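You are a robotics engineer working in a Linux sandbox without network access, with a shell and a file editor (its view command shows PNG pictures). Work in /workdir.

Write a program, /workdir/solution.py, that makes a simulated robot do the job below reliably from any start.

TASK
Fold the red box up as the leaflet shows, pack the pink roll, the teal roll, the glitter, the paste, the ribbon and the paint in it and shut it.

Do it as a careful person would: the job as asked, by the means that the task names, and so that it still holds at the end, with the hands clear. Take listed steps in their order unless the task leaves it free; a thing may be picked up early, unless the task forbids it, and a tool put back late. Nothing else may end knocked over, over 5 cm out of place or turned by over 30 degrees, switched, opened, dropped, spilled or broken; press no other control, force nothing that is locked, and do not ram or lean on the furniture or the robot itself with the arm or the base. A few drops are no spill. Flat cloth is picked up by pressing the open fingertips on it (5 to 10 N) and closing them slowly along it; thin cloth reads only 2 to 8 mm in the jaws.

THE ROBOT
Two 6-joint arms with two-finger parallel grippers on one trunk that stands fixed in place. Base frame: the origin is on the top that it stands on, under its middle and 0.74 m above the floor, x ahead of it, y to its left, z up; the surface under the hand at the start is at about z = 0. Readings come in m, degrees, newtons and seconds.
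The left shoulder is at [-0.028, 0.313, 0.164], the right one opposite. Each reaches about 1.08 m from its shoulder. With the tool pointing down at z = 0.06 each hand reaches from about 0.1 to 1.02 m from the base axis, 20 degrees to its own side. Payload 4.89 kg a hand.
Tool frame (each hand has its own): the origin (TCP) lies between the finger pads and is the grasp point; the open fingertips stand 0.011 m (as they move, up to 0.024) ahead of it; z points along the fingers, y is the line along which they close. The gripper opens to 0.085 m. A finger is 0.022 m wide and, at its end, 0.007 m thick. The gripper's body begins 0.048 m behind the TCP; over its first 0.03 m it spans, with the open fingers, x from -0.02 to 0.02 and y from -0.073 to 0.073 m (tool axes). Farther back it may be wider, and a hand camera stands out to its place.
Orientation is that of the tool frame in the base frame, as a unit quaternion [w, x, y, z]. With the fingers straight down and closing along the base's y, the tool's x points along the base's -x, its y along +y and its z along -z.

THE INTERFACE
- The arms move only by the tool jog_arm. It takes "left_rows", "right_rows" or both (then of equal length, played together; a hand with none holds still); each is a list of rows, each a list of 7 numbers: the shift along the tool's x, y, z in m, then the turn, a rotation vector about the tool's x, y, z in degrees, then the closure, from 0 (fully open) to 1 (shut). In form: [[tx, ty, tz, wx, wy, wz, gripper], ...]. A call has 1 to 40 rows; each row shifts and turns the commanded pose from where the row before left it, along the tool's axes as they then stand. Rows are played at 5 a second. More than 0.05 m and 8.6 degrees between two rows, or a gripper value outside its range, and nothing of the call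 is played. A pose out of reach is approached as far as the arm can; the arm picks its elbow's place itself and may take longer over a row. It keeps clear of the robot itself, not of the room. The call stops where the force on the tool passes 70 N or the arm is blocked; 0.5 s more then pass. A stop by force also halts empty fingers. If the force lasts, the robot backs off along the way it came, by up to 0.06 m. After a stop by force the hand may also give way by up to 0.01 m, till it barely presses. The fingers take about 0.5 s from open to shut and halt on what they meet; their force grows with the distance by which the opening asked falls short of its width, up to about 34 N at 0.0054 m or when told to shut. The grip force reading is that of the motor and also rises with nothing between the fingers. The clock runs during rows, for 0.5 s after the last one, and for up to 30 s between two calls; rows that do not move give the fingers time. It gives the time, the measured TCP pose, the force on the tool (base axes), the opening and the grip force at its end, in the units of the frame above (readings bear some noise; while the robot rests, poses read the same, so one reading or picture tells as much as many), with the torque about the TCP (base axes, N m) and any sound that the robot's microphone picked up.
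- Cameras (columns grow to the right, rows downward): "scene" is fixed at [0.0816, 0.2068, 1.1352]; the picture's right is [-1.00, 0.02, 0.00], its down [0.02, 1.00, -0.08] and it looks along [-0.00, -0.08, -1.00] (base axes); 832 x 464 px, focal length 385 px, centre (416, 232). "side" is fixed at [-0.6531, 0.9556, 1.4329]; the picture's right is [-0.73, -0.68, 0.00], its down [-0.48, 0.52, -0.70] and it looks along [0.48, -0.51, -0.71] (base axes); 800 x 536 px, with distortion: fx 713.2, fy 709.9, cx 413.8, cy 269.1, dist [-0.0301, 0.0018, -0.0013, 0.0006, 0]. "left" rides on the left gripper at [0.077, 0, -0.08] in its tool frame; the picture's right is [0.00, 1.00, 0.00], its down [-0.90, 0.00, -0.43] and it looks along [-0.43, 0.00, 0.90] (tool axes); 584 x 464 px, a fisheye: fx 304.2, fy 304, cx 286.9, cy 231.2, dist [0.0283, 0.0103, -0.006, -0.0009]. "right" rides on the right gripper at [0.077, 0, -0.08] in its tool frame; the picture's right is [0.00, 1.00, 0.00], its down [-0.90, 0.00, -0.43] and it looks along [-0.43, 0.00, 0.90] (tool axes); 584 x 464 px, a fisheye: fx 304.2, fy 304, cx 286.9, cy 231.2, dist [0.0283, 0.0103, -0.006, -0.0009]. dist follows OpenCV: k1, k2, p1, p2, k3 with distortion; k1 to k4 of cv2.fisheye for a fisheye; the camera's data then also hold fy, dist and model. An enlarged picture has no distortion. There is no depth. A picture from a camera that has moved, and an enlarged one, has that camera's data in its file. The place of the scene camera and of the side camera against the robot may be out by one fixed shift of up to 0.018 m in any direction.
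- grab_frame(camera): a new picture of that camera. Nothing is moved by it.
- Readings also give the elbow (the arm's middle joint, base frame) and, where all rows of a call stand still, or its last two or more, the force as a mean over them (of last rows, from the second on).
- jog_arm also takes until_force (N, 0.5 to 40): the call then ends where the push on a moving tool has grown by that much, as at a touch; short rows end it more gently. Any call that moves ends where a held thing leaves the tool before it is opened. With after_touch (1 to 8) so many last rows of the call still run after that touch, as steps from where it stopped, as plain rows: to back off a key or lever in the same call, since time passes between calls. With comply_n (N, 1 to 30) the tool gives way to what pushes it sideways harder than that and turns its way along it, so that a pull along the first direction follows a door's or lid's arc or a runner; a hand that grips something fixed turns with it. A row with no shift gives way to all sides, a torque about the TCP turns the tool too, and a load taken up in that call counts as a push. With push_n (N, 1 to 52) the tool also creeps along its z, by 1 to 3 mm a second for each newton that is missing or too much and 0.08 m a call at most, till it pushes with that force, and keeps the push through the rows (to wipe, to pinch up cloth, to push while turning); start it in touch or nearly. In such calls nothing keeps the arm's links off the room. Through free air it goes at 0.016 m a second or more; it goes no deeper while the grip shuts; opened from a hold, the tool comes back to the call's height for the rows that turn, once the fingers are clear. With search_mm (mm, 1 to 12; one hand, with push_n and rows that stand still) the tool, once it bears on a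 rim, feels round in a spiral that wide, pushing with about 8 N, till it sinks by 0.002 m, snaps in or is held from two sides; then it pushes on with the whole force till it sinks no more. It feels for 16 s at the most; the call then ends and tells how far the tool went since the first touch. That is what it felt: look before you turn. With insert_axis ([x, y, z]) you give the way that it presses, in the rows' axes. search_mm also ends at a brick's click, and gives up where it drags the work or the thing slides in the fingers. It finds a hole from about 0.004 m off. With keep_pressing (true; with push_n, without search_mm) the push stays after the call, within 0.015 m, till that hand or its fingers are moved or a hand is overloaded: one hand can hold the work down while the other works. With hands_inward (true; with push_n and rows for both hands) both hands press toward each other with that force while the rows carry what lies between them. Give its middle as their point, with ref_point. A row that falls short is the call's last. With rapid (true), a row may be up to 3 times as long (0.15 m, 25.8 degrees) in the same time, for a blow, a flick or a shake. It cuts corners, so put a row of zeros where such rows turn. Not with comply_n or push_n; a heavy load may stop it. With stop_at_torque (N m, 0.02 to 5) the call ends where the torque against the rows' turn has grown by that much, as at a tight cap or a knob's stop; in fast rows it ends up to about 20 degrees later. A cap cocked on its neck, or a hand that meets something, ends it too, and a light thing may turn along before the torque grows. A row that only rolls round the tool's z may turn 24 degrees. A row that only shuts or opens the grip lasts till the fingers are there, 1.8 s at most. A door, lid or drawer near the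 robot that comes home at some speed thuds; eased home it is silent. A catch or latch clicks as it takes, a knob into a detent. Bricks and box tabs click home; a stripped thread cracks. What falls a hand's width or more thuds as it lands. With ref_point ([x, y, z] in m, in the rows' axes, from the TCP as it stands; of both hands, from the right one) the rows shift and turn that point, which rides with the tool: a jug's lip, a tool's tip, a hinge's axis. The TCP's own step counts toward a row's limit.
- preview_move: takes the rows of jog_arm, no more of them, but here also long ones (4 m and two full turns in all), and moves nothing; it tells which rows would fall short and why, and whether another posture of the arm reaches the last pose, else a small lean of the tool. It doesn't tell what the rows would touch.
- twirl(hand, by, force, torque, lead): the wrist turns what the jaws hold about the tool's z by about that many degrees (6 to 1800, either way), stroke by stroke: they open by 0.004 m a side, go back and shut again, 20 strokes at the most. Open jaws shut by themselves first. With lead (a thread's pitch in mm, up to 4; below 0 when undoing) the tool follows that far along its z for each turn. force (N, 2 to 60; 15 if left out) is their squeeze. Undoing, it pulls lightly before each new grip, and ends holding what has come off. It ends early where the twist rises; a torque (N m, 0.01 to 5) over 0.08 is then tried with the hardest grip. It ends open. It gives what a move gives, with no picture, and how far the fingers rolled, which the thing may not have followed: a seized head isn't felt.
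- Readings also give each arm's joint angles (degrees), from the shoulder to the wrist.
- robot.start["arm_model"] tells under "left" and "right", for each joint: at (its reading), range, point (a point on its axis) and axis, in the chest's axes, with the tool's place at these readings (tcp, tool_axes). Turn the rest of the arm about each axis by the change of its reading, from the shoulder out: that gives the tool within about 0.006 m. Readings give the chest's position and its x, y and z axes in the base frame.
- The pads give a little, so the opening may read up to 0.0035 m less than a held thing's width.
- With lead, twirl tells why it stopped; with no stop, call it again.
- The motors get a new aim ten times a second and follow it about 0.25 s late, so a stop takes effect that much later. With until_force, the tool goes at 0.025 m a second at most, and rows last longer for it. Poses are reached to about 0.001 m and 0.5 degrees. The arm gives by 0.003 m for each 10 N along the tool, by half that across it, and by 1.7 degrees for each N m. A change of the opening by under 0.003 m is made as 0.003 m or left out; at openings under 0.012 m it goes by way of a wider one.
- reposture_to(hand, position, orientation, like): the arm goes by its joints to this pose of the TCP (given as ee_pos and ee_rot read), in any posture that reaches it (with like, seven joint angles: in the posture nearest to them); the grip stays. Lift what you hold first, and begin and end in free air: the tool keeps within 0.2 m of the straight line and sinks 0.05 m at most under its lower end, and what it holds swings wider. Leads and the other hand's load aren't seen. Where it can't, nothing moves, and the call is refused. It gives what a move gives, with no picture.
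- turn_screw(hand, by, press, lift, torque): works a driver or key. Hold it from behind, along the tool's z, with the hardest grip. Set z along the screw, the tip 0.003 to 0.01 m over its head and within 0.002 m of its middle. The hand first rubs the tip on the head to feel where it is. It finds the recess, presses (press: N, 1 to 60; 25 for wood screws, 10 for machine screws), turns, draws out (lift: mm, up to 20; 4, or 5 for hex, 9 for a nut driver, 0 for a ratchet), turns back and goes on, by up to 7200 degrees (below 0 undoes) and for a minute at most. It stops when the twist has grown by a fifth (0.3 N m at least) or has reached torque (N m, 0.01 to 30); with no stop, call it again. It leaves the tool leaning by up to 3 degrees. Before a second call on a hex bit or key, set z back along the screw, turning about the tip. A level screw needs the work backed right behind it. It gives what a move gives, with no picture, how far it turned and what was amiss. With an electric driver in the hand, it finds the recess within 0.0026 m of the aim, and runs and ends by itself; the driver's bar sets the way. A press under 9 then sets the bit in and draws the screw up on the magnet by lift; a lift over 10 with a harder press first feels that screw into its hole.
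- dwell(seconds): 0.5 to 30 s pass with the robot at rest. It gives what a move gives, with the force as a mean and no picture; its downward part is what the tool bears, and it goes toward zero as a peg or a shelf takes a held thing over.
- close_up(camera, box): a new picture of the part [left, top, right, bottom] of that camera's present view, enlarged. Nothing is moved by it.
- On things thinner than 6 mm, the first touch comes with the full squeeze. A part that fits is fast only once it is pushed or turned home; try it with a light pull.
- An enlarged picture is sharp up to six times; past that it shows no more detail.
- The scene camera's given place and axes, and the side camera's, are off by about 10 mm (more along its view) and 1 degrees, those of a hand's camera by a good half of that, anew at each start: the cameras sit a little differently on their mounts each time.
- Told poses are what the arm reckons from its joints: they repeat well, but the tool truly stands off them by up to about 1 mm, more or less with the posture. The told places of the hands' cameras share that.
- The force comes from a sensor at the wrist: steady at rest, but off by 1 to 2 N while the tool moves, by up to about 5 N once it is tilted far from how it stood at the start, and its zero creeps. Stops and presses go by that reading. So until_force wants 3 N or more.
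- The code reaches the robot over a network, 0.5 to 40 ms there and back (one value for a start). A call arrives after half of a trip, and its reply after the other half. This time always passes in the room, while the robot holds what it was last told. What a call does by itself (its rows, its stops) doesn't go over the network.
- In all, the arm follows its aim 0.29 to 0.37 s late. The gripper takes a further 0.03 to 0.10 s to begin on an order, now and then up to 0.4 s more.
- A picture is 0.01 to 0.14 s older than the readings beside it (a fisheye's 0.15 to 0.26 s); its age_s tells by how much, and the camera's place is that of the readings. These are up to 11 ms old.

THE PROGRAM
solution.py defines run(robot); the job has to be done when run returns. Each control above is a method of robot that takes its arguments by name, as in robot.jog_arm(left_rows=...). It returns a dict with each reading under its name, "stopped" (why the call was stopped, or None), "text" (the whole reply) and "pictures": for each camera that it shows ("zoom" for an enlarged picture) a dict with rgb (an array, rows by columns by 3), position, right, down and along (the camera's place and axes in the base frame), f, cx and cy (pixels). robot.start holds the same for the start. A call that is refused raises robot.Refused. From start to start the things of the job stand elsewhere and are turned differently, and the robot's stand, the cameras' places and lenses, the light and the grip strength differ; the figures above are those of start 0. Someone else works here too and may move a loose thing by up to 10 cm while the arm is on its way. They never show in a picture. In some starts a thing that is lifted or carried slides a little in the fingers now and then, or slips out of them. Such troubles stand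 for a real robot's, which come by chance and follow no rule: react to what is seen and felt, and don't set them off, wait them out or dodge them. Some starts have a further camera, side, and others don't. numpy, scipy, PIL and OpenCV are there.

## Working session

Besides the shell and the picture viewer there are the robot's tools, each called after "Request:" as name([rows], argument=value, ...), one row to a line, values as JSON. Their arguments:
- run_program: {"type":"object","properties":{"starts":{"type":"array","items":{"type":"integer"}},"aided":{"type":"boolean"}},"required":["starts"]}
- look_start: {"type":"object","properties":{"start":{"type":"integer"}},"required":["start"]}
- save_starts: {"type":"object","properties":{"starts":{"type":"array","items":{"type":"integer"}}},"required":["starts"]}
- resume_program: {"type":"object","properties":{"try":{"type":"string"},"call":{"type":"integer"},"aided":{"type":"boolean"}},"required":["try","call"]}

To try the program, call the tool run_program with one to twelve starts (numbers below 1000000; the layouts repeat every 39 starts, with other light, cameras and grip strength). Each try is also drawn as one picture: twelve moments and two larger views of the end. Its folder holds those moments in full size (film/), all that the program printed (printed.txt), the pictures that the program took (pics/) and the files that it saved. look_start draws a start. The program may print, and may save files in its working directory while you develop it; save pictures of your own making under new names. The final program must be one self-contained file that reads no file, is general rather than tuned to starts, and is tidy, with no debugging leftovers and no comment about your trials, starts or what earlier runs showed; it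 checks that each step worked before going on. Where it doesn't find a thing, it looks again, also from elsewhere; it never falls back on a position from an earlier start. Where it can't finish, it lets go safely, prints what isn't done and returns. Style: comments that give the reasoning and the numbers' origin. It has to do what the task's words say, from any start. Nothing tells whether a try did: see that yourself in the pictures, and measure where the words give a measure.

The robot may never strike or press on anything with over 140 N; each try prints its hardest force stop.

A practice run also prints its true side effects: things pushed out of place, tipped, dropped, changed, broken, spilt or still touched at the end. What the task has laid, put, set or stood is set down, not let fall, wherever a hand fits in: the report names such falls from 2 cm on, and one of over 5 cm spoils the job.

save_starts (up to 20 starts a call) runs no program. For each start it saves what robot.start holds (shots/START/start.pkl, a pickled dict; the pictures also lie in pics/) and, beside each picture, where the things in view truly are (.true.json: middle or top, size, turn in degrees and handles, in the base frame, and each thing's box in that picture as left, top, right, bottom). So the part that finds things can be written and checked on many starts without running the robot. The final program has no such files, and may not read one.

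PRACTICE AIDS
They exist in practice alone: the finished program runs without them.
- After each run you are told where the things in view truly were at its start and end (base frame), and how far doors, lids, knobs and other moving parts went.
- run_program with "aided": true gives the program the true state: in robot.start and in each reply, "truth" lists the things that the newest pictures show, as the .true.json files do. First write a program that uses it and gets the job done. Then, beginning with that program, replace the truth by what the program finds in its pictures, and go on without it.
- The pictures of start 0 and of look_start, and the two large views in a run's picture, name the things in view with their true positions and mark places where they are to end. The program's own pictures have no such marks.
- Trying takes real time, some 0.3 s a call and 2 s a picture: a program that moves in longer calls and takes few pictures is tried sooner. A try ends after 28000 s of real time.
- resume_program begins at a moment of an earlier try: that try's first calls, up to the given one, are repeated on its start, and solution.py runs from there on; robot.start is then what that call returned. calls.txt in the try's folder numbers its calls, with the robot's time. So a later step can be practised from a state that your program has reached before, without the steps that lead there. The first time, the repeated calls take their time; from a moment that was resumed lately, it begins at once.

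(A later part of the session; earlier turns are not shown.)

```bash
cd /workdir; cat p4_lid.py; cat t2.py; cat t1.py; cat devlog.py; cat build.py
```

```text
# ---------------------------------------------------------------- the lid
# Where the box is put for each part of the lid, so that the right hand's swing clears walls and shelf.
ALONG, ACROSS = dict(x=262, y=55, yaw=-4), dict(x=262, y=80, yaw=-84)
KEEPS = 0.586      # share of the angle that a crease keeps after it was held there


def pinch(shape, crease):
    """The right hand's pose on a wing or the flap. It comes in aslant to the crease, so that it stays
    clear of the lid when the part is bent far over."""
    if crease == 'flap':
        at, along, slant = vec(280, -40, 0), Y, 42
    else:
        at, along, slant = vec(223, 110 * PANELS[crease][2][1], 0), X, 45
    z = -cos(slant) * along - sin(slant) * vec(*PANELS[crease][2], 0)
    return on_panel(shape, crease, at, np.c_[np.cross(Z, z), Z, z], 3).opened(0)


class Box(Tray):
    """Steps 7 to 9. The left hand holds the box by its front wall, the right one folds."""

    def holding(self):
        return self.arms.aim['left'].gap == 0 and 5 < self.arms.measured('left').gap < 14

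    def handle(self):
        return self.finger((-68.3, 0, 18), pointing(90), 9)

    def take(self):
        if self.holding():
            return
        self.arms.travel(left=[self.handle().opened(30).moved(90 * Z)], right=self.right_aside())
        self.look(['left'])
        grip = self.handle().opened(30)
        self.arms.go('left', grip.moved(45 * Z), grip.slowly(15), grip.opened(0), rest=3)
        if not self.holding():
            raise Trouble('the front wall is not in the fingers')

    def let_go(self):
        if self.holding():
            loose = self.arms.aim['left'].opened(24)
            self.arms.go('left', loose, loose, loose, loose.moved(45 * Z).slowly(15), loose.moved(100 * Z))

    def right_aside(self):
        aim = self.arms.aim['right']
        return [aim.moved(Z * max(0, 150 - aim.at[2])), Pose(vec(450, -260, 150), pointing(-40), 30)]

    def steer(self, count, pinched=None, **goal):
        """Lead the held box to the goal in so many rows; the right hand goes along with what it pinches."""
        shapes, grip = sweep(self.shape, count, **goal), self.arms.aim['left']
        was, there = (part[0] for part in frames(self.shape))
        floors = [(rots[0] @ was.T, shifts[0]) for rots, shifts in map(frames, shapes)]
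        ways = {'left': [Pose(rot @ (grip.at - there) + shift, rot @ grip.axes) for rot, shift in floors]}
        if pinched:
            ways['right'] = [pinch(shape, pinched) for shape in shapes]
        self.arms.move(**ways)
        self.shape = shapes[-1]

    def carry(self, spot, pitch=0):
        self.take()
        if pitch or not self.stands_at(spot):
            way = max(np.hypot(self.shape['x'] - spot['x'], self.shape['y'] - spot['y']) / 12,
                      abs(self.shape['yaw'] - spot['yaw']) / 6, pitch / 5)
            self.steer(int(way) + 1, **spot, pitch=pitch)

    def fold_pinched(self, crease, peak):
        """Step 8 for one part. A lid that still lies flat is tipped up with the box, so that
        a finger gets under it, and its back wall is raised first (step 7)."""
        arms, flat = self.arms, self.angle('back wall') < 20
        if not self.stands_at(ALONG if crease == 'right wing' else ACROSS):
            arms.travel(right=self.right_aside())
        self.carry(ALONG if crease == 'right wing' else ACROSS, 26 - self.angle('back wall') if flat else 0)

        def before():
            return pinch(self.shape, crease).opened(30).backed(50)

        arms.travel(right=[before().moved(20 * Z), before()])
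        self.look(unknown={'back wall': self.angle('back wall') + np.arange(-12, 13, 3)})
        arms.go('right', before(), before().backed(-50).slowly(15), pinch(self.shape, crease), rest=3)
        if flat:
            self.steer(6, crease, pitch=0, back_wall=26)
            self.steer(10, crease, back_wall=90)
            arms.wait(SETTLE - 1)
            self.steer(5, crease, back_wall=55)
        self.steer(20, crease, back_wall=40 if crease == 'flap' else 48, **{crease: peak})
        arms.wait(SETTLE)
        self.steer(9, crease, back_wall=45, **{crease: peak * KEEPS})
        loose = arms.aim['right'].opened(16)
        arms.go('right', loose, loose, loose, loose.backed(42).slowly(15), rest=2)
        self.look(unknown={'back wall': range(0, 64, 3), crease: range(0, 110, 6)})

    def squeeze_flap(self):
        """Squeezed flat against the lid, the flap springs back to some 100 degrees. Only past 99 does
        its edge swing down inside the front wall when the lid is shut."""
        def over(angle, extra=0):
            """One finger on the flap, 36 mm from its crease; the other passes just under the lid."""
            gap = 36 * sin(angle) + 5 + extra
            z = turn(Z, 6) @ -X
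            point = vec(255.4 + 36 * cos(angle) + 1.5 * sin(angle) + extra, 0, gap / 2 - 3.5 - extra / 2)
            return on_panel(self.shape, 'lid', point, np.c_[np.cross(Z, z), Z, z], gap)

        arms = self.arms
        self.carry(ACROSS)
        start = over(self.angle('flap'), 6)
        arms.travel(right=[start.backed(25).moved(30 * Z), start.backed(25)])
        self.look(unknown={'back wall': self.angle('back wall') + np.arange(-9, 10, 3)})
        arms.go('right', over(self.angle('flap'), 6).slowly(15), *map(over, np.arange(self.angle('flap'), 166, 7)),
                over(170).opened(0), rest=2)
        arms.wait(SETTLE)
        arms.go('right', *map(over, np.arange(160, 90, -12)), over(95, 6).backed(30).slowly(15), rest=2)
        self.look(unknown={'back wall': range(21, 64, 3), 'flap': range(60, 120, 5)})

    def shut(self):
        """Step 9. Pushed near its crease, the lid first takes the back wall upright and then swings down."""
        arms = self.arms
        if not self.stands_at(ALONG):
            arms.travel(right=self.right_aside())
            self.carry(ALONG)
        self.let_go()
        axes = pointing(-60, 58, -58)

        def behind(wall, lid, gap=0):
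            shape = {**self.shape, 'back wall': wall, 'lid': lid}
            rot = turn(Y, -wall - lid)
            # The corner of the fingertips that is nearest to the lid does the pushing.
            corner = np.sign((rot @ Z) @ axes[:, :2]) * (11, 7)
            point = vec(122.5 + np.interp(lid, (30, 90), (45, 80)), -62, -HALF - gap)
            return on_panel(shape, 'lid', point, rot.T @ axes, corner=corner)

        def holder():
            return self.finger((-78, 30, 53.5), pointing(180, 8, 180))

        def start():
            return behind(self.angle('back wall'), self.angle('lid'), 14)

        arms.travel(left=[holder().moved(60 * Z)], right=[start().backed(70).moved(-40 * Y)])
        self.look(unknown={'back wall': range(21, 64, 3)})
        self.press({'left': holder()}, 24, right=[start().backed(40), start().slowly(15)])
        arms.heard = ''
        arms.go('right', *[behind(wall, 0) for wall in np.linspace(self.angle('back wall'), 90, 9)], rest=2)
        for part in ((6, 37), (42, 61), (64, 76), (79, 86), (88, 93)):
            arms.go('right', *[behind(90, lid) for lid in range(*part, 6 if part[0] < 60 else 3)], rest=2)
            self.view('right'); self.view('left')
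        arms.wait(SETTLE)
        arms.go('right', arms.aim['right'].moved(15 * Z).slowly(4), rest=2)
        self.view('right')
        self.let_up(*HANDS)
        self.shape.update({'back wall': 90, 'left back ear': 90, 'right back ear': 90})
        self.look(unknown={'lid': range(90, 20, -5), 'back wall': range(90, 40, -5)})
def roll(self):
    j=self; arms=j.arms
    def inner(u, z, gap=0, lean=0, pace=5):
        return self.finger((u, 5, z), pointing(90, lean, 180), gap, (0, gap / 2)).slowly(pace)
    def path(*keys):
        return [inner(*key) for a, b in zip(keys, keys[1:]) for key in np.linspace(a, b, int(np.abs(np.subtract(a, b)).max() / 4.5) + 2)[1:]]
    def steps(*K):
        for a,b in zip(K,K[1:]):
            arms.go('left',*path(a,b),rest=1); truth(j)
    arms.go('left', inner(-150, 120, pace=45), inner(-150, 72, pace=25), inner(-105, 80, pace=10)); truth(j)
    steps((-105,80,0,0),(-78,90,0,0),(-65,88,0,0),(-53,82,0,0),(-44,72,0,0),(-39,60,0,0),(-38,50,0,0),(-39,41,0,0))
    arms.wait(3)
    steps((-39,41,0,0),(-42,52,0,0),(-58,62,0,0),(-58,62,46,5),(-58,61,50,25),(-40,50,38,25),(-45,35,31,13),(-47,24,28,0))
def run(robot):
    j=Box(robot); x=round([t for t in robot.start['truth'] if t['name']=='red box'][0]['centre'][0]*1000)
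    PEAK[:]={160:(139,0),150:(144,-10),180:(149,-15),183:(144,-10)}[x]; log(PEAK)
    try:
        j.calibrate()
        for h in HANDS: j.ensure(h+' side',65,j.fold_side,h)
        for e,s in(('front','left'),('front','right'),('back','right'),('back','left')): j.ensure(f'{s} {e} ear',60,j.fold_ear,s,e)
        j.raise_front(); roll(j)
    except Trouble as t:
        log('TROUBLE',t); print('TROUBLE',t); truth(j,HANDS)
def first_half(j):
    j.calibrate()
    for h in HANDS: j.ensure(h+' side',65,j.fold_side,h)
    for e,s in(('front','left'),('front','right'),('back','right'),('back','left')): j.ensure(f'{s} {e} ear',60,j.fold_ear,s,e)
    j.raise_front()
    if j.angle('front wall')<84: raise Trouble('front')
def second_half(j):
    j.fold_pinched('right wing',150); j.fold_pinched('left wing',150); j.fold_pinched('flap',125); j.squeeze_flap(); j.shut()
def run(robot):
    j=Box(robot)
    try: first_half(j); second_half(j)
    except Trouble as t:
        log('TROUBLE',t); print('TROUBLE',t); j.view('left'); j.view('right')
# ---- development only
import sys as _sys, pickle as _pickle, builtins as _b, os as _os
_SHORT={'left side':'Ls','right side':'Rs','right back ear':'Rb','left back ear':'Lb','right front ear':'Rf','left front ear':'Lf','front wall':'F','wall top':'T','inner wall':'I','back wall':'B','lid':'Lid','flap':'Fl','right wing':'Rw','left wing':'Lw'}
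_LOG=open('log.txt','w'); _TRUTH={}; _CALLS=[0]
def log(*a): _b.print(*a,file=_LOG,flush=True)
def _fm(v): return '('+' '.join('%.1f'%x for x in v)+')'
def _where():
    f=_sys._getframe(2)
    while f.f_code.co_name in('go','move','wait','look','_move','note','<listcomp>','begin','track','let_up','travel','steer'): f=f.f_back
    return '%s:%d'%(f.f_code.co_name,f.f_lineno)
_note0=Arms.note
def _note(self,reply):
    self.reply=reply; _CALLS[0]+=1; s=_JOB[0].shape; R=turn(Z,s['yaw']); out=[]
    for h in HANDS:
        m=self.measured(h); f=self.force(h); tip=m.at+m.axes[:,2]*tip_ahead(m.gap)
        out.append('%s%s F%s w%.1f'%(h[0],_fm((tip-vec(s['x'],s['y'],0))@R),_fm(f@R),m.gap))
    ex=[l for l in reply['text'].split('head pan')[-1].split('\n')[1:] if 'stops so far' not in l and 'joints allow' not in l and not l.startswith(('left_','right_','chest','time')) and not l.startswith('stopped in') and l.strip()]
    log('#%d %.0fs'%(_CALLS[0],reply['time']),_where(),' | '.join(out),' / '.join(ex)[:120],('STOP '+reply['stopped'][:100]) if reply['stopped'] else '')
    _note0(self,reply)
Arms.note=_note
def _view(self,hand):
    r=self.robot.grab_frame(camera=hand); _CALLS[0]+=1
    for t in r.get('truth') or []: _TRUTH[t['name'].replace('red box ','').replace('lid wing','wing').replace('lid flap','flap')+('%d'%(len([k for k in _TRUTH if k.startswith('roll')])) if t['name']=='roll' else '')]=t
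    if _sys._getframe(1).f_code.co_name not in('gauge','look','<listcomp>','survey','calibrate'): log('  #%d SEE'%_CALLS[0],hand,' '.join('%s=%.0f'%(k,_TRUTH[n]['now']) for n,k in _SHORT.items() if n in _TRUTH)); _TRUTH.clear()
    return View(r['pictures'][hand],self.cameras[hand])
Tray.view=_view
_fit0=fit; _AGREE=[0,0]
def fit(*a,**k):
    r=_fit0(*a,**k); _AGREE[:]=sum(r[1].values()),r[0]; return r
_track0=Tray.track
def _track(self,views,unknown=(),*a,**k):
    ok=_track0(self,views,unknown,*a,**k); s=self.shape; b=_TRUTH.get('red box')
    log('  #%d LOOK'%_CALLS[0],_where(),'ok' if ok else 'BAD',_AGREE[0],'%.2f'%np.concatenate([v.clashes(_AGREE[1]) for v in views]).mean(),'%.1f %.1f %.1f'%(s['x'],s['y'],s['yaw']),'[%.0f %.0f %.0f]'%(b['centre'][0]*1000,b['centre'][1]*1000,b['yaw']+90) if b else '',
        ' '.join('%s=%.0f%s'%(k,s.get(n,0),'[%.0f]'%_TRUTH[n]['now'] if n in _TRUTH else '') for n,k in _SHORT.items() if n in unknown or s.get(n) or abs(_TRUTH.get(n,{}).get('now',0))>2))
    _TRUTH.clear(); _pickle.dump((s,{h:(c.gain,c.mount) for h,c in self.cameras.items()},self.arms.aim and {h:tuple(p) for h,p in self.arms.aim.items()}),open('state_%d.pkl'%_CALLS[0],'wb'))
    return ok
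Tray.track=_track
_gauge0=Tray.gauge
def _gauge(self,hand,crease,angles):
    _gauge0(self,hand,crease,angles); s=self.shape
    log('  #%d LOOK'%_CALLS[0],_where(),'gauge',' '.join('%s=%.0f%s'%(k,s.get(n,0),'[%.0f]'%_TRUTH[n]['now'] if n in _TRUTH else '') for n,k in _SHORT.items() if s.get(n) or abs(_TRUTH.get(n,{}).get('now',0))>2))
    _TRUTH.clear(); _pickle.dump((s,{h:(c.gain,c.mount) for h,c in self.cameras.items()},{h:tuple(p) for h,p in self.arms.aim.items()}),open('state_%d.pkl'%_CALLS[0],'wb'))
Tray.gauge=_gauge
_JOB=[None]; _init0=Tray.__init__
def _init(self,robot): _JOB[0]=self; _init0(self,robot)
Tray.__init__=_init
def resumed(cls,robot,start,calls,state=None,shape=None):
    """a job in the middle of an earlier try"""
    _CALLS[0]=calls; r=robot.start
    if 'left_ee_pos' not in r or 'left_grip_width' not in r: r=robot.dwell(seconds=0.5); _CALLS[0]+=1
    class P:
        def __getattr__(s,k): return getattr(robot,k)
    p=P(); p.start=dict(r,pictures=_pickle.load(open('/workdir/shots/%d/start.pkl'%(start%39),'rb'))['pictures']); j=cls(p)
    for h in HANDS:
        if j.arms.aim[h].gap<11: j.arms.aim[h]=j.arms.aim[h].opened(0)
    if state:
        j.shape,c,aim=_pickle.load(open('/workdir/runs/'+state,'rb'))
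        for h in HANDS: j.cameras[h].gain,j.cameras[h].mount=c[h]
    else:
        for h,m in _pickle.load(open('/workdir/mount1.pkl','rb')).items(): j.cameras[h].mount=m
    if shape: j.shape={**j.shape,**shape}
    return j
def truth(j,cams=('left',)):
    for c in cams:
        r=j.robot.grab_frame(camera=c); _CALLS[0]+=1
        for t in r.get('truth') or []: _TRUTH[t['name'].replace('red box ','').replace('lid wing','wing').replace('lid flap','flap')]=t
    b=_TRUTH.get('red box')
    log('     #%d TRUE'%_CALLS[0],'[%.0f %.0f %.0f]'%(b['centre'][0]*1000,b['centre'][1]*1000,b['yaw']+90) if b else '',' '.join('%s=%.0f'%(k,_TRUTH[n]['now']) for n,k in _SHORT.items() if n in _TRUTH and abs(_TRUTH[n]['now'])>1)); _TRUTH.clear()
def at_state(cls,robot,run,call,keep=()):
    j=resumed(cls,robot,int(run.split('start')[1]),call,'%s/state_%d.pkl'%(run,call))
    for h in keep: j.arms.aim[h]=Pose(*_pickle.load(open('/workdir/runs/%s/state_%d.pkl'%(run,call),'rb'))[2][h])
    return j
"""build.py [tail]: join the parts (and a development tail) into solution.py"""
import sys,glob
def source(): return ''.join(open(f).read() for f in sorted(glob.glob('/workdir/p[0-9]_*.py')))
if __name__=='__main__':
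    s=source()
    if len(sys.argv)>1: s+='\n\n'+open('/workdir/devlog.py').read()+'\n'+open(sys.argv[1]).read()
    open('/workdir/solution.py','w').write(s)
```

```bash
cd /workdir; ls runs | tail -20
```

```text
032_start8
032_start9
033_start17
033_start35
033_start8
033_start9
034_start35
035_start35
036_start17
036_start35
036_start8
036_start9
037_start17
037_start35
037_start8
037_start9
038_start17
038_start35
038_start8
038_start9
```

```bash
cd /workdir; for s in 17 8; do echo == $s; tail -34 runs/038_start$s/log.txt | cut -c1-170; done
```

```text
== 17
#103 199s raise_front:779 l(-73.8 29.7 75.5) F(-0.9 -0.8 0.1) w0.0 | r(36.5 25.1 6.1) F(4.7 -0.6 23.8) w0.0  
#104 201s raise_front:780 l(-151.7 29.6 118.8) F(0.5 -0.0 -0.9) w0.0 | r(36.4 25.1 6.1) F(4.5 -0.7 23.9) w0.0  
  #105 LOOK raise_front:781 gauge Ls=80[79] Rs=80[78] Rb=76[82] Lb=84[81] Rf=80 Lf=80[80] F=49 T=15[7] I=0[12]
#106 206s roll:1043 l(-104.4 4.8 78.6) F(-0.1 0.2 -0.8) w0.0 | r(36.4 25.1 6.2) F(4.1 -0.6 24.0) w0.0  
     #107 TRUE [272 46 -8] Ls=77 Rb=82 Lb=81 Lf=83 F=68 T=9 I=14
#108 209s steps:1042 l(-77.5 4.1 88.7) F(-0.0 -0.6 -0.8) w0.0 | r(36.3 25.1 6.2) F(4.2 -0.5 23.9) w0.0  
     #109 TRUE [272 46 -8] Ls=77 Rb=82 Lb=81 Lf=88 F=83 T=9 I=14
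#110 210s steps:1042 l(-63.9 4.2 86.9) F(-0.6 -0.8 0.3) w0.0 | r(36.3 25.1 6.2) F(3.9 -0.6 23.9) w0.0  
     #111 TRUE [272 46 -8] Ls=77 Rb=82 Lb=81 Lf=91 F=90 T=11 I=16
#112 212s steps:1042 l(-52.7 4.3 80.9) F(-1.2 0.4 2.3) w0.0 | r(36.3 25.1 6.2) F(3.8 -0.7 24.0) w0.0  
     #113 TRUE [272 46 -8] Ls=77 Rb=82 Lb=81 Lf=98 F=92 T=17 I=23
#114 213s steps:1042 l(-43.1 4.4 72.7) F(-0.2 0.5 4.2) w0.0 | r(36.3 25.1 6.2) F(4.0 -0.6 23.9) w0.0  
     #115 TRUE [272 46 -8] Ls=77 Lb=81 Rf=106 Lf=108 F=94 T=28 I=28
#116 215s steps:1042 l(-38.5 4.1 64.0) F(-6.0 3.6 15.4) w0.0 | r(36.3 25.1 6.2) F(4.0 -0.5 23.7) w0.0  
     #117 TRUE [272 46 -8] Ls=77 Lb=81 Rf=108 Lf=108 F=94 T=34 I=40
#118 216s steps:1042 l(-38.6 4.1 60.7) F(-13.8 4.5 34.6) w0.0 | r(36.3 25.1 6.2) F(3.9 -0.6 23.4) w0.0  
     #119 TRUE [272 46 -8] Ls=78 Lb=81 Rf=109 Lf=109 F=94 T=29 I=52
#120 218s steps:1042 l(-38.6 4.2 58.9) F(-14.7 11.0 52.7) w0.0 | r(36.3 25.0 6.0) F(4.2 -0.7 23.3) w0.0  
     #121 TRUE [272 46 -8] Ls=79 Lb=81 Rf=109 Lf=109 F=94 T=29 I=58
#122 221s roll:1045 l(-38.5 3.7 56.8) F(-13.5 9.5 47.3) w0.0 | r(36.5 24.9 6.0) F(4.6 -1.2 23.4) w0.0  
#123 223s steps:1042 l(-38.8 3.6 57.1) F(1.4 2.0 15.0) w0.0 | r(36.5 24.9 6.1) F(4.7 -1.2 23.8) w0.0  
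     #124 TRUE [272 45 -8] Ls=82 Lb=81 Rf=110 Lf=110 F=93 T=34 I=58
#125 224s steps:1042 l(-56.3 3.9 62.5) F(1.1 -1.4 3.5) w0.0 | r(36.4 24.9 6.1) F(4.7 -1.0 24.0) w0.0  
     #126 TRUE [272 45 -8] Ls=81 Lb=81 Rf=86 Lf=87 F=76 T=34 I=62
#127 227s steps:1042 l(-79.2 3.9 61.1) F(1.9 0.3 4.2) w46.8 | r(36.4 25.0 6.1) F(4.4 -1.3 23.9) w0.0  
     #128 TRUE [272 45 -8] Ls=81 Lb=81 Rf=87 Lf=87 F=78 T=32 I=61
#129 229s steps:1042 l(-79.2 3.8 51.4) F(2.6 0.8 3.0) w50.0 | r(36.4 25.0 6.2) F(4.2 -1.0 24.0) w0.0  
     #130 TRUE [272 45 -8] Ls=81 Lb=81 Rf=87 Lf=87 F=77 T=33 I=61
#131 231s steps:1042 l(-56.7 3.8 45.1) F(0.3 0.5 9.3) w39.6 | r(36.3 25.0 6.2) F(4.0 -1.1 24.0) w0.0  
     #132 TRUE [272 45 -8] Ls=82 Lb=81 Rf=103 Lf=95 F=91 T=35 I=67
#133 233s steps:1042 l(-57.3 2.9 37.9) F(4.2 -1.0 15.2) w32.3 | r(36.3 25.0 6.2) F(4.0 -0.8 23.9) w0.0  
     #134 TRUE [272 45 -8] Ls=83 Lb=81 Rf=92 Lf=92 F=91 T=29 I=96
#135 234s steps:1042 l(-56.3 2.9 30.6) F(4.4 -0.6 14.8) w29.5 | r(36.3 25.0 6.2) F(3.9 -0.9 24.2) w0.0  
     #136 TRUE [272 45 -8] Ls=84 Lb=81 Rf=89 Lf=89 F=89 T=34 I=105
== 8
#125 236s raise_front:779 l(-73.0 29.9 76.0) F(-1.7 0.2 2.8) w0.0 | r(37.0 26.2 5.8) F(3.4 -0.8 27.7) w0.0  
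#126 238s raise_front:780 l(-151.3 30.4 118.5) F(-0.3 0.3 -0.5) w0.0 | r(36.9 26.2 5.8) F(3.5 -0.9 27.3) w0.0  
  #127 LOOK raise_front:781 gauge Ls=80[79] Rs=80[78] Rb=92[80] Lb=80[79] Rf=80 Lf=80[80] F=49 T=18[10] I=0[13]
#128 243s roll:1043 l(-104.4 4.9 78.4) F(-1.4 0.9 0.1) w0.0 | r(36.9 26.2 5.8) F(3.2 -0.8 27.4) w0.0  
     #129 TRUE [278 48 -8] Ls=78 Rb=80 Lb=79 Lf=83 F=66 T=12 I=15
#130 245s steps:1042 l(-76.6 4.8 88.0) F(-1.2 0.4 -0.1) w0.0 | r(36.8 26.2 5.8) F(3.1 -0.7 27.6) w0.0  
     #131 TRUE [278 48 -8] Ls=78 Rb=80 Lb=79 Lf=87 F=81 T=13 I=15
#132 247s steps:1042 l(-63.6 5.2 86.5) F(-1.1 -0.5 0.4) w0.0 | r(36.8 26.2 5.8) F(3.1 -0.8 27.5) w0.0  
     #133 TRUE [278 48 -8] Ls=78 Rb=80 Lb=79 Lf=89 F=89 T=14 I=16
#134 248s steps:1042 l(-52.2 4.8 80.7) F(-2.1 -0.4 2.0) w0.0 | r(36.8 26.2 5.8) F(3.0 -0.5 27.9) w0.0  
     #135 TRUE [278 48 -8] Ls=78 Rb=80 Lb=79 Lf=96 F=92 T=20 I=22
#136 250s steps:1042 l(-42.0 5.0 71.9) F(-2.6 0.0 4.1) w0.0 | r(36.8 26.2 5.8) F(2.7 -0.7 27.6) w0.0  
     #137 TRUE [278 48 -8] Ls=77 Lb=79 Rf=107 Lf=109 F=94 T=30 I=29
#138 251s steps:1042 l(-38.3 5.0 64.4) F(-8.6 1.6 16.3) w0.0 | r(36.8 26.2 5.7) F(2.9 -0.6 27.4) w0.0  
     #139 TRUE [278 48 -8] Ls=77 Lb=79 Rf=109 Lf=110 F=94 T=33 I=41
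#140 253s steps:1042 l(-38.0 4.9 61.5) F(-13.8 7.1 35.6) w0.0 | r(36.8 26.2 5.7) F(3.1 -0.8 27.1) w0.0  
     #141 TRUE [278 48 -8] Ls=78 Lb=79 Rf=110 Lf=111 F=94 T=31 I=49
#142 254s steps:1042 l(-37.6 4.7 59.5) F(-17.1 7.8 55.3) w0.0 | r(36.9 26.2 5.7) F(3.2 -0.8 26.9) w0.0  
     #143 TRUE [278 48 -8] Ls=80 Lb=79 Rf=111 Lf=112 F=94 T=31 I=54
#144 258s roll:1045 l(-37.8 4.6 57.1) F(-15.2 6.1 48.7) w0.0 | r(37.0 26.2 5.7) F(3.8 -0.9 26.9) w0.0  
#145 259s steps:1042 l(-38.2 4.5 57.2) F(0.2 3.7 15.5) w0.0 | r(37.1 26.0 5.7) F(3.9 -1.1 27.4) w0.0  
     #146 TRUE [278 48 -8] Ls=83 Lb=79 Rf=112 Lf=113 F=93 T=41 I=52
#147 261s steps:1042 l(-55.3 4.5 61.8) F(0.2 -0.7 2.9) w0.0 | r(37.0 26.1 5.8) F(3.7 -1.0 27.4) w0.0  
     #148 TRUE [278 48 -8] Ls=82 Lb=79 Rf=86 Lf=87 F=76 T=43 I=54
#149 264s steps:1042 l(-78.8 4.7 60.7) F(0.7 1.6 3.7) w46.3 | r(36.9 26.2 5.8) F(3.2 -0.7 27.4) w0.0  
     #150 TRUE [278 48 -8] Ls=82 Lb=79 Rf=87 Lf=87 F=77 T=42 I=53
#151 266s steps:1042 l(-78.3 4.6 51.1) F(1.8 1.2 3.2) w49.9 | r(36.9 26.2 5.8) F(3.6 -1.0 27.7) w0.0  
     #152 TRUE [278 48 -8] Ls=82 Lb=79 Rf=87 Lf=87 F=77 T=43 I=52
#153 268s steps:1042 l(-55.4 4.7 45.7) F(-1.0 2.1 9.6) w40.1 | r(36.9 26.2 5.7) F(3.3 -0.8 27.5) w0.0  
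     #154 TRUE [278 48 -8] Ls=83 Lb=79 Rf=106 Lf=99 F=91 T=44 I=57
#155 270s steps:1042 l(-57.3 4.5 32.5) F(2.8 0.5 2.4) w31.7 | r(36.8 26.1 5.8) F(3.1 -1.1 27.6) w0.0  
     #156 TRUE [278 48 -8] Ls=85 Lb=79 Rf=89 Lf=89 F=88 T=50 I=85
#157 272s steps:1042 l(-57.7 4.8 25.8) F(1.9 0.1 4.9) w29.3 | r(36.8 26.1 5.8) F(3.2 -1.0 27.6) w0.0  
     #158 TRUE [278 48 -8] Ls=86 Lb=79 Rf=89 Lf=89 F=88 T=48 I=99
```

```bash
cd /workdir; head -45 runs/038_start9/log.txt | cut -c1-250; echo; grep -h -B3 STOP runs/038_start{35,17,8}/log.txt runs/037*/log.txt | cut -c1-250 | head -60
```

```text
[149, -15]
#1 5s survey:567 l(70.0 -29.7 230.4) F(1.0 0.9 0.7) w85.0 | r(249.8 -310.5 216.4) F(-0.6 0.0 -0.6) w0.0  
  #2 LOOK survey:570 ok 272 0.01 184.6 60.2 -0.4 [180 64 0] 
#3 10s calibrate:606 l(24.4 -50.1 104.3) F(0.3 0.3 0.4) w0.0 | r(224.8 -50.6 105.8) F(0.1 0.0 0.8) w0.0  
  #5 LOOK calibrate:607 ok 681 0.01 179.7 62.8 -0.4 [180 64 0] 
#6 12s to_bench:616 l(24.8 -50.4 104.3) F(0.3 0.9 -0.1) w0.0 | r(224.8 -50.9 105.9) F(0.2 0.1 0.4) w0.0  
  #8 LOOK to_bench:617 ok 419 0.00 179.5 62.8 -0.4 [180 64 0] 
#9 15s press:633 l(24.6 -50.4 3.1) F(-1.7 4.6 14.9) w0.0 | r(225.1 -50.8 4.8) F(-3.9 -1.6 12.5) w0.0  
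#10 20s to_bench:625 l(116.3 -66.8 3.5) F(-6.4 0.9 15.0) w0.0 | r(313.7 -98.4 5.1) F(-4.7 4.0 13.1) w0.0  
#11 22s to_bench:626 l(116.8 -65.6 105.9) F(1.1 0.7 0.1) w0.0 | r(313.6 -100.0 106.6) F(-0.8 -0.0 -0.5) w0.0  
  #13 LOOK to_bench:628 ok 434 0.01 274.2 46.4 -8.3 [274 47 -8] 
#14 27s fold_side:712 l(-54.9 152.6 109.4) F(0.7 0.1 0.1) w0.0 | r(-35.4 -55.6 111.5) F(0.4 0.5 -0.6) w0.0  
  #16 LOOK fold_side:712 ok 255 0.02 274.7 46.6 -8.3 [274 47 -8] 
#17 30s press:633 l(-55.0 152.6 5.1) F(0.2 0.4 0.4) w0.0 | r(-35.4 -55.5 6.4) F(-5.8 -4.2 29.4) w0.0  
#18 31s fold_side:712 l(-55.0 152.6 5.1) F(0.6 0.6 0.4) w0.0 | r(-35.4 -55.5 6.3) F(-3.7 -6.1 29.6) w0.0  
#19 33s swing_up:684 l(-54.8 152.5 0.8) F(1.1 0.4 1.5) w0.0 | r(-35.3 -55.3 6.9) F(-0.2 1.1 1.5) w0.0  STOP stopped in row 5 (left hand): the force on the tool passed its limit at 70 N (the readings are from 
#20 36s withdraw:582 l(-55.4 151.6 126.3) F(0.4 0.7 0.5) w0.0 | r(-27.3 -70.3 127.2) F(-0.2 0.3 -1.0) w0.0  
#21 38s survey:567 l(-1.8 -26.9 230.8) F(0.5 1.4 0.1) w85.0 | r(216.8 -278.9 215.8) F(-0.4 0.4 -0.4) w0.0  
  #22 LOOK survey:570 ok 284 0.00 274.6 46.6 -8.3 [274 47 -8] Ls=0[0]
#23 43s fold_side:712 l(-55.3 152.7 110.5) F(0.5 0.8 0.1) w0.0 | r(-35.6 -55.1 110.1) F(1.2 -0.5 0.0) w0.0  
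  #25 LOOK fold_side:712 ok 244 0.02 274.8 46.9 -8.3 [274 47 -8] Ls=0[0]
#26 46s press:633 l(-55.3 152.7 5.8) F(0.8 1.2 0.5) w0.0 | r(-35.4 -55.1 6.6) F(-6.2 -4.8 31.6) w0.0  
#27 47s fold_side:712 l(-55.3 152.7 5.8) F(0.4 1.2 0.3) w0.0 | r(-35.4 -55.1 6.5) F(-4.1 -6.5 31.9) w0.0  
#28 48s swing_up:684 l(-55.1 152.5 1.1) F(1.1 1.2 0.9) w0.0 | r(-35.4 -55.0 7.0) F(-0.9 0.2 2.7) w0.0  STOP stopped in row 5 (left hand): the force on the tool passed its limit at 70 N (the readings are from 
#29 51s withdraw:582 l(-55.7 151.4 126.1) F(0.2 0.2 0.0) w0.0 | r(-27.3 -70.2 127.0) F(0.4 0.1 -1.0) w0.0  
#30 54s survey:567 l(-2.2 -27.0 230.0) F(0.4 1.1 -0.5) w85.0 | r(217.0 -278.8 216.3) F(-0.8 0.2 -0.5) w0.0  
  #31 LOOK survey:570 ok 286 0.00 275.0 46.3 -8.3 [275 48 -8] Ls=0[0]
#32 58s fold_side:712 l(-55.7 152.2 109.5) F(0.5 1.1 0.5) w0.0 | r(-34.9 -55.9 110.6) F(0.8 -0.1 -0.8) w0.0  
  #34 LOOK fold_side:712 ok 250 0.01 275.1 47.2 -8.3 [275 48 -8] Ls=0[0]
#35 61s press:633 l(-55.1 152.7 5.4) F(0.2 0.8 0.1) w0.0 | r(-34.5 -55.4 6.4) F(-5.7 -4.9 32.7) w0.0  
#36 62s fold_side:712 l(-55.1 152.7 5.4) F(0.1 1.0 0.3) w0.0 | r(-34.5 -55.5 6.4) F(-3.2 -6.5 32.2) w0.0  
#37 64s swing_up:684 l(-54.8 152.4 0.8) F(0.6 0.2 0.1) w0.0 | r(-34.5 -55.4 6.9) F(0.1 0.2 2.7) w0.0  STOP stopped in row 5 (left hand): the force on the tool passed its limit at 70 N (the readings are from 
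#38 66s withdraw:582 l(-55.3 151.2 126.4) F(0.3 0.6 -0.3) w0.0 | r(-26.8 -70.5 126.8) F(0.3 0.5 -0.8) w0.0  
#39 69s survey:567 l(-1.3 -27.6 229.7) F(0.0 1.1 0.1) w85.0 | r(217.0 -279.3 215.4) F(0.3 0.2 -0.2) w0.0  
  #40 LOOK survey:570 ok 285 0.00 275.2 46.7 -8.3 [275 48 -8] Ls=0[0]
#41 74s fold_side:712 l(-55.4 152.3 109.7) F(0.3 0.9 0.0) w0.0 | r(-35.4 -55.1 110.1) F(1.1 0.2 -1.2) w0.0  
  #43 LOOK fold_side:712 ok 250 0.02 275.2 46.9 -8.3 [275 48 -8] Ls=0[0]
#44 77s press:633 l(-55.7 152.5 5.3) F(0.8 0.3 0.3) w0.0 | r(-35.0 -54.8 6.7) F(-6.5 -5.2 32.3) w0.0  
#45 78s fold_side:712 l(-55.6 152.5 5.3) F(0.4 0.5 0.1) w0.0 | r(-35.1 -54.8 6.6) F(-4.2 -7.0 32.4) w0.0  
#46 79s swing_up:684 l(-55.2 152.3 1.2) F(0.2 0.7 -0.1) w0.0 | r(-35.0 -54.8 6.9) F(-1.0 -0.9 3.9) w0.0  STOP stopped in row 5 (left hand): the force on the tool passed its limit at 70 N (the readings are from 
#47 82s withdraw:582 l(-54.9 151.1 126.3) F(-0.0 0.8 0.0) w0.0 | r(-26.8 -70.2 127.1) F(0.1 0.3 -1.0) w0.0  
#48 85s survey:567 l(-1.6 -27.6 229.6) F(0.2 0.9 0.1) w85.0 | r(216.8 -278.4 216.0) F(0.1 0.2 -0.4) w0.0  
  #49 LOOK survey:570 ok 279 0.00 275.3 46.7 -8.3 [275 48 -8] Ls=0[0]
TROUBLE the left side does not stay folded
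     #51 TRUE [275 48 -8] 

  #16 LOOK fold_side:712 ok 246 0.02 270.9 49.0 -7.4 [271 48 -7] 
#17 32s press:633 l(-56.0 151.6 4.9) F(-0.2 -0.2 -0.2) w0.0 | r(-35.2 -55.4 6.1) F(-5.3 -4.8 26.5) w0.0  
#18 33s fold_side:712 l(-56.0 151.6 4.9) F(0.0 -0.3 0.0) w0.0 | r(-35.2 -55.3 6.1) F(-2.3 -7.5 27.0) w0.0  
#19 34s swing_up:684 l(-55.2 151.9 0.4) F(-0.1 -0.5 -0.4) w0.0 | r(-34.9 -55.1 6.6) F(-0.0 -0.4 4.0) w0.0  STOP stopped in row 5 (left hand): the force on the tool passed its limit at 70 N (the readings are from 
--
#18 33s press:633 l(-55.9 152.8 5.0) F(-0.1 0.3 -0.1) w0.0 | r(-35.0 -54.9 5.6) F(-4.4 -4.9 24.3) w0.0  
#19 34s press:640 l(-55.9 152.8 5.0) F(-0.4 0.1 -0.2) w0.0 | r(-34.9 -54.9 5.5) F(-6.0 -5.9 32.7) w0.0  
#20 35s fold_side:712 l(-55.9 152.8 5.0) F(-0.2 0.3 -0.2) w0.0 | r(-34.9 -54.9 5.5) F(-3.9 -4.3 32.3) w0.0  
#21 36s swing_up:684 l(-55.6 152.0 1.1) F(-0.1 0.2 0.6) w0.0 | r(-34.9 -54.9 6.1) F(-0.5 -1.0 3.6) w0.0  STOP stopped in row 5 (left hand): the force on the tool passed its limit at 70 N (the readings are from 
--
#92 175s press:615 l(-193.0 30.5 4.0) F(0.0 -0.3 0.5) w0.0 | r(36.1 25.5 6.0) F(-5.4 -5.7 26.5) w0.0  
#93 176s raise_front:750 l(-193.0 30.5 4.0) F(0.1 -0.5 0.6) w0.0 | r(36.0 25.5 5.9) F(-1.6 -2.2 25.2) w0.0  
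#94 178s swing_up:666 l(-192.7 30.6 0.3) F(-1.7 1.7 10.5) w0.0 | r(36.2 25.5 5.9) F(-1.6 -2.2 25.1) w0.0  
#95 180s swing_up:673 l(-189.7 30.6 0.2) F(-0.3 -0.3 0.6) w0.0 | r(36.8 25.6 6.7) F(1.1 -0.9 3.5) w0.0  STOP stopped in row 6 (left hand): the force on the tool passed its limit at 70 N (the readings are from 
```

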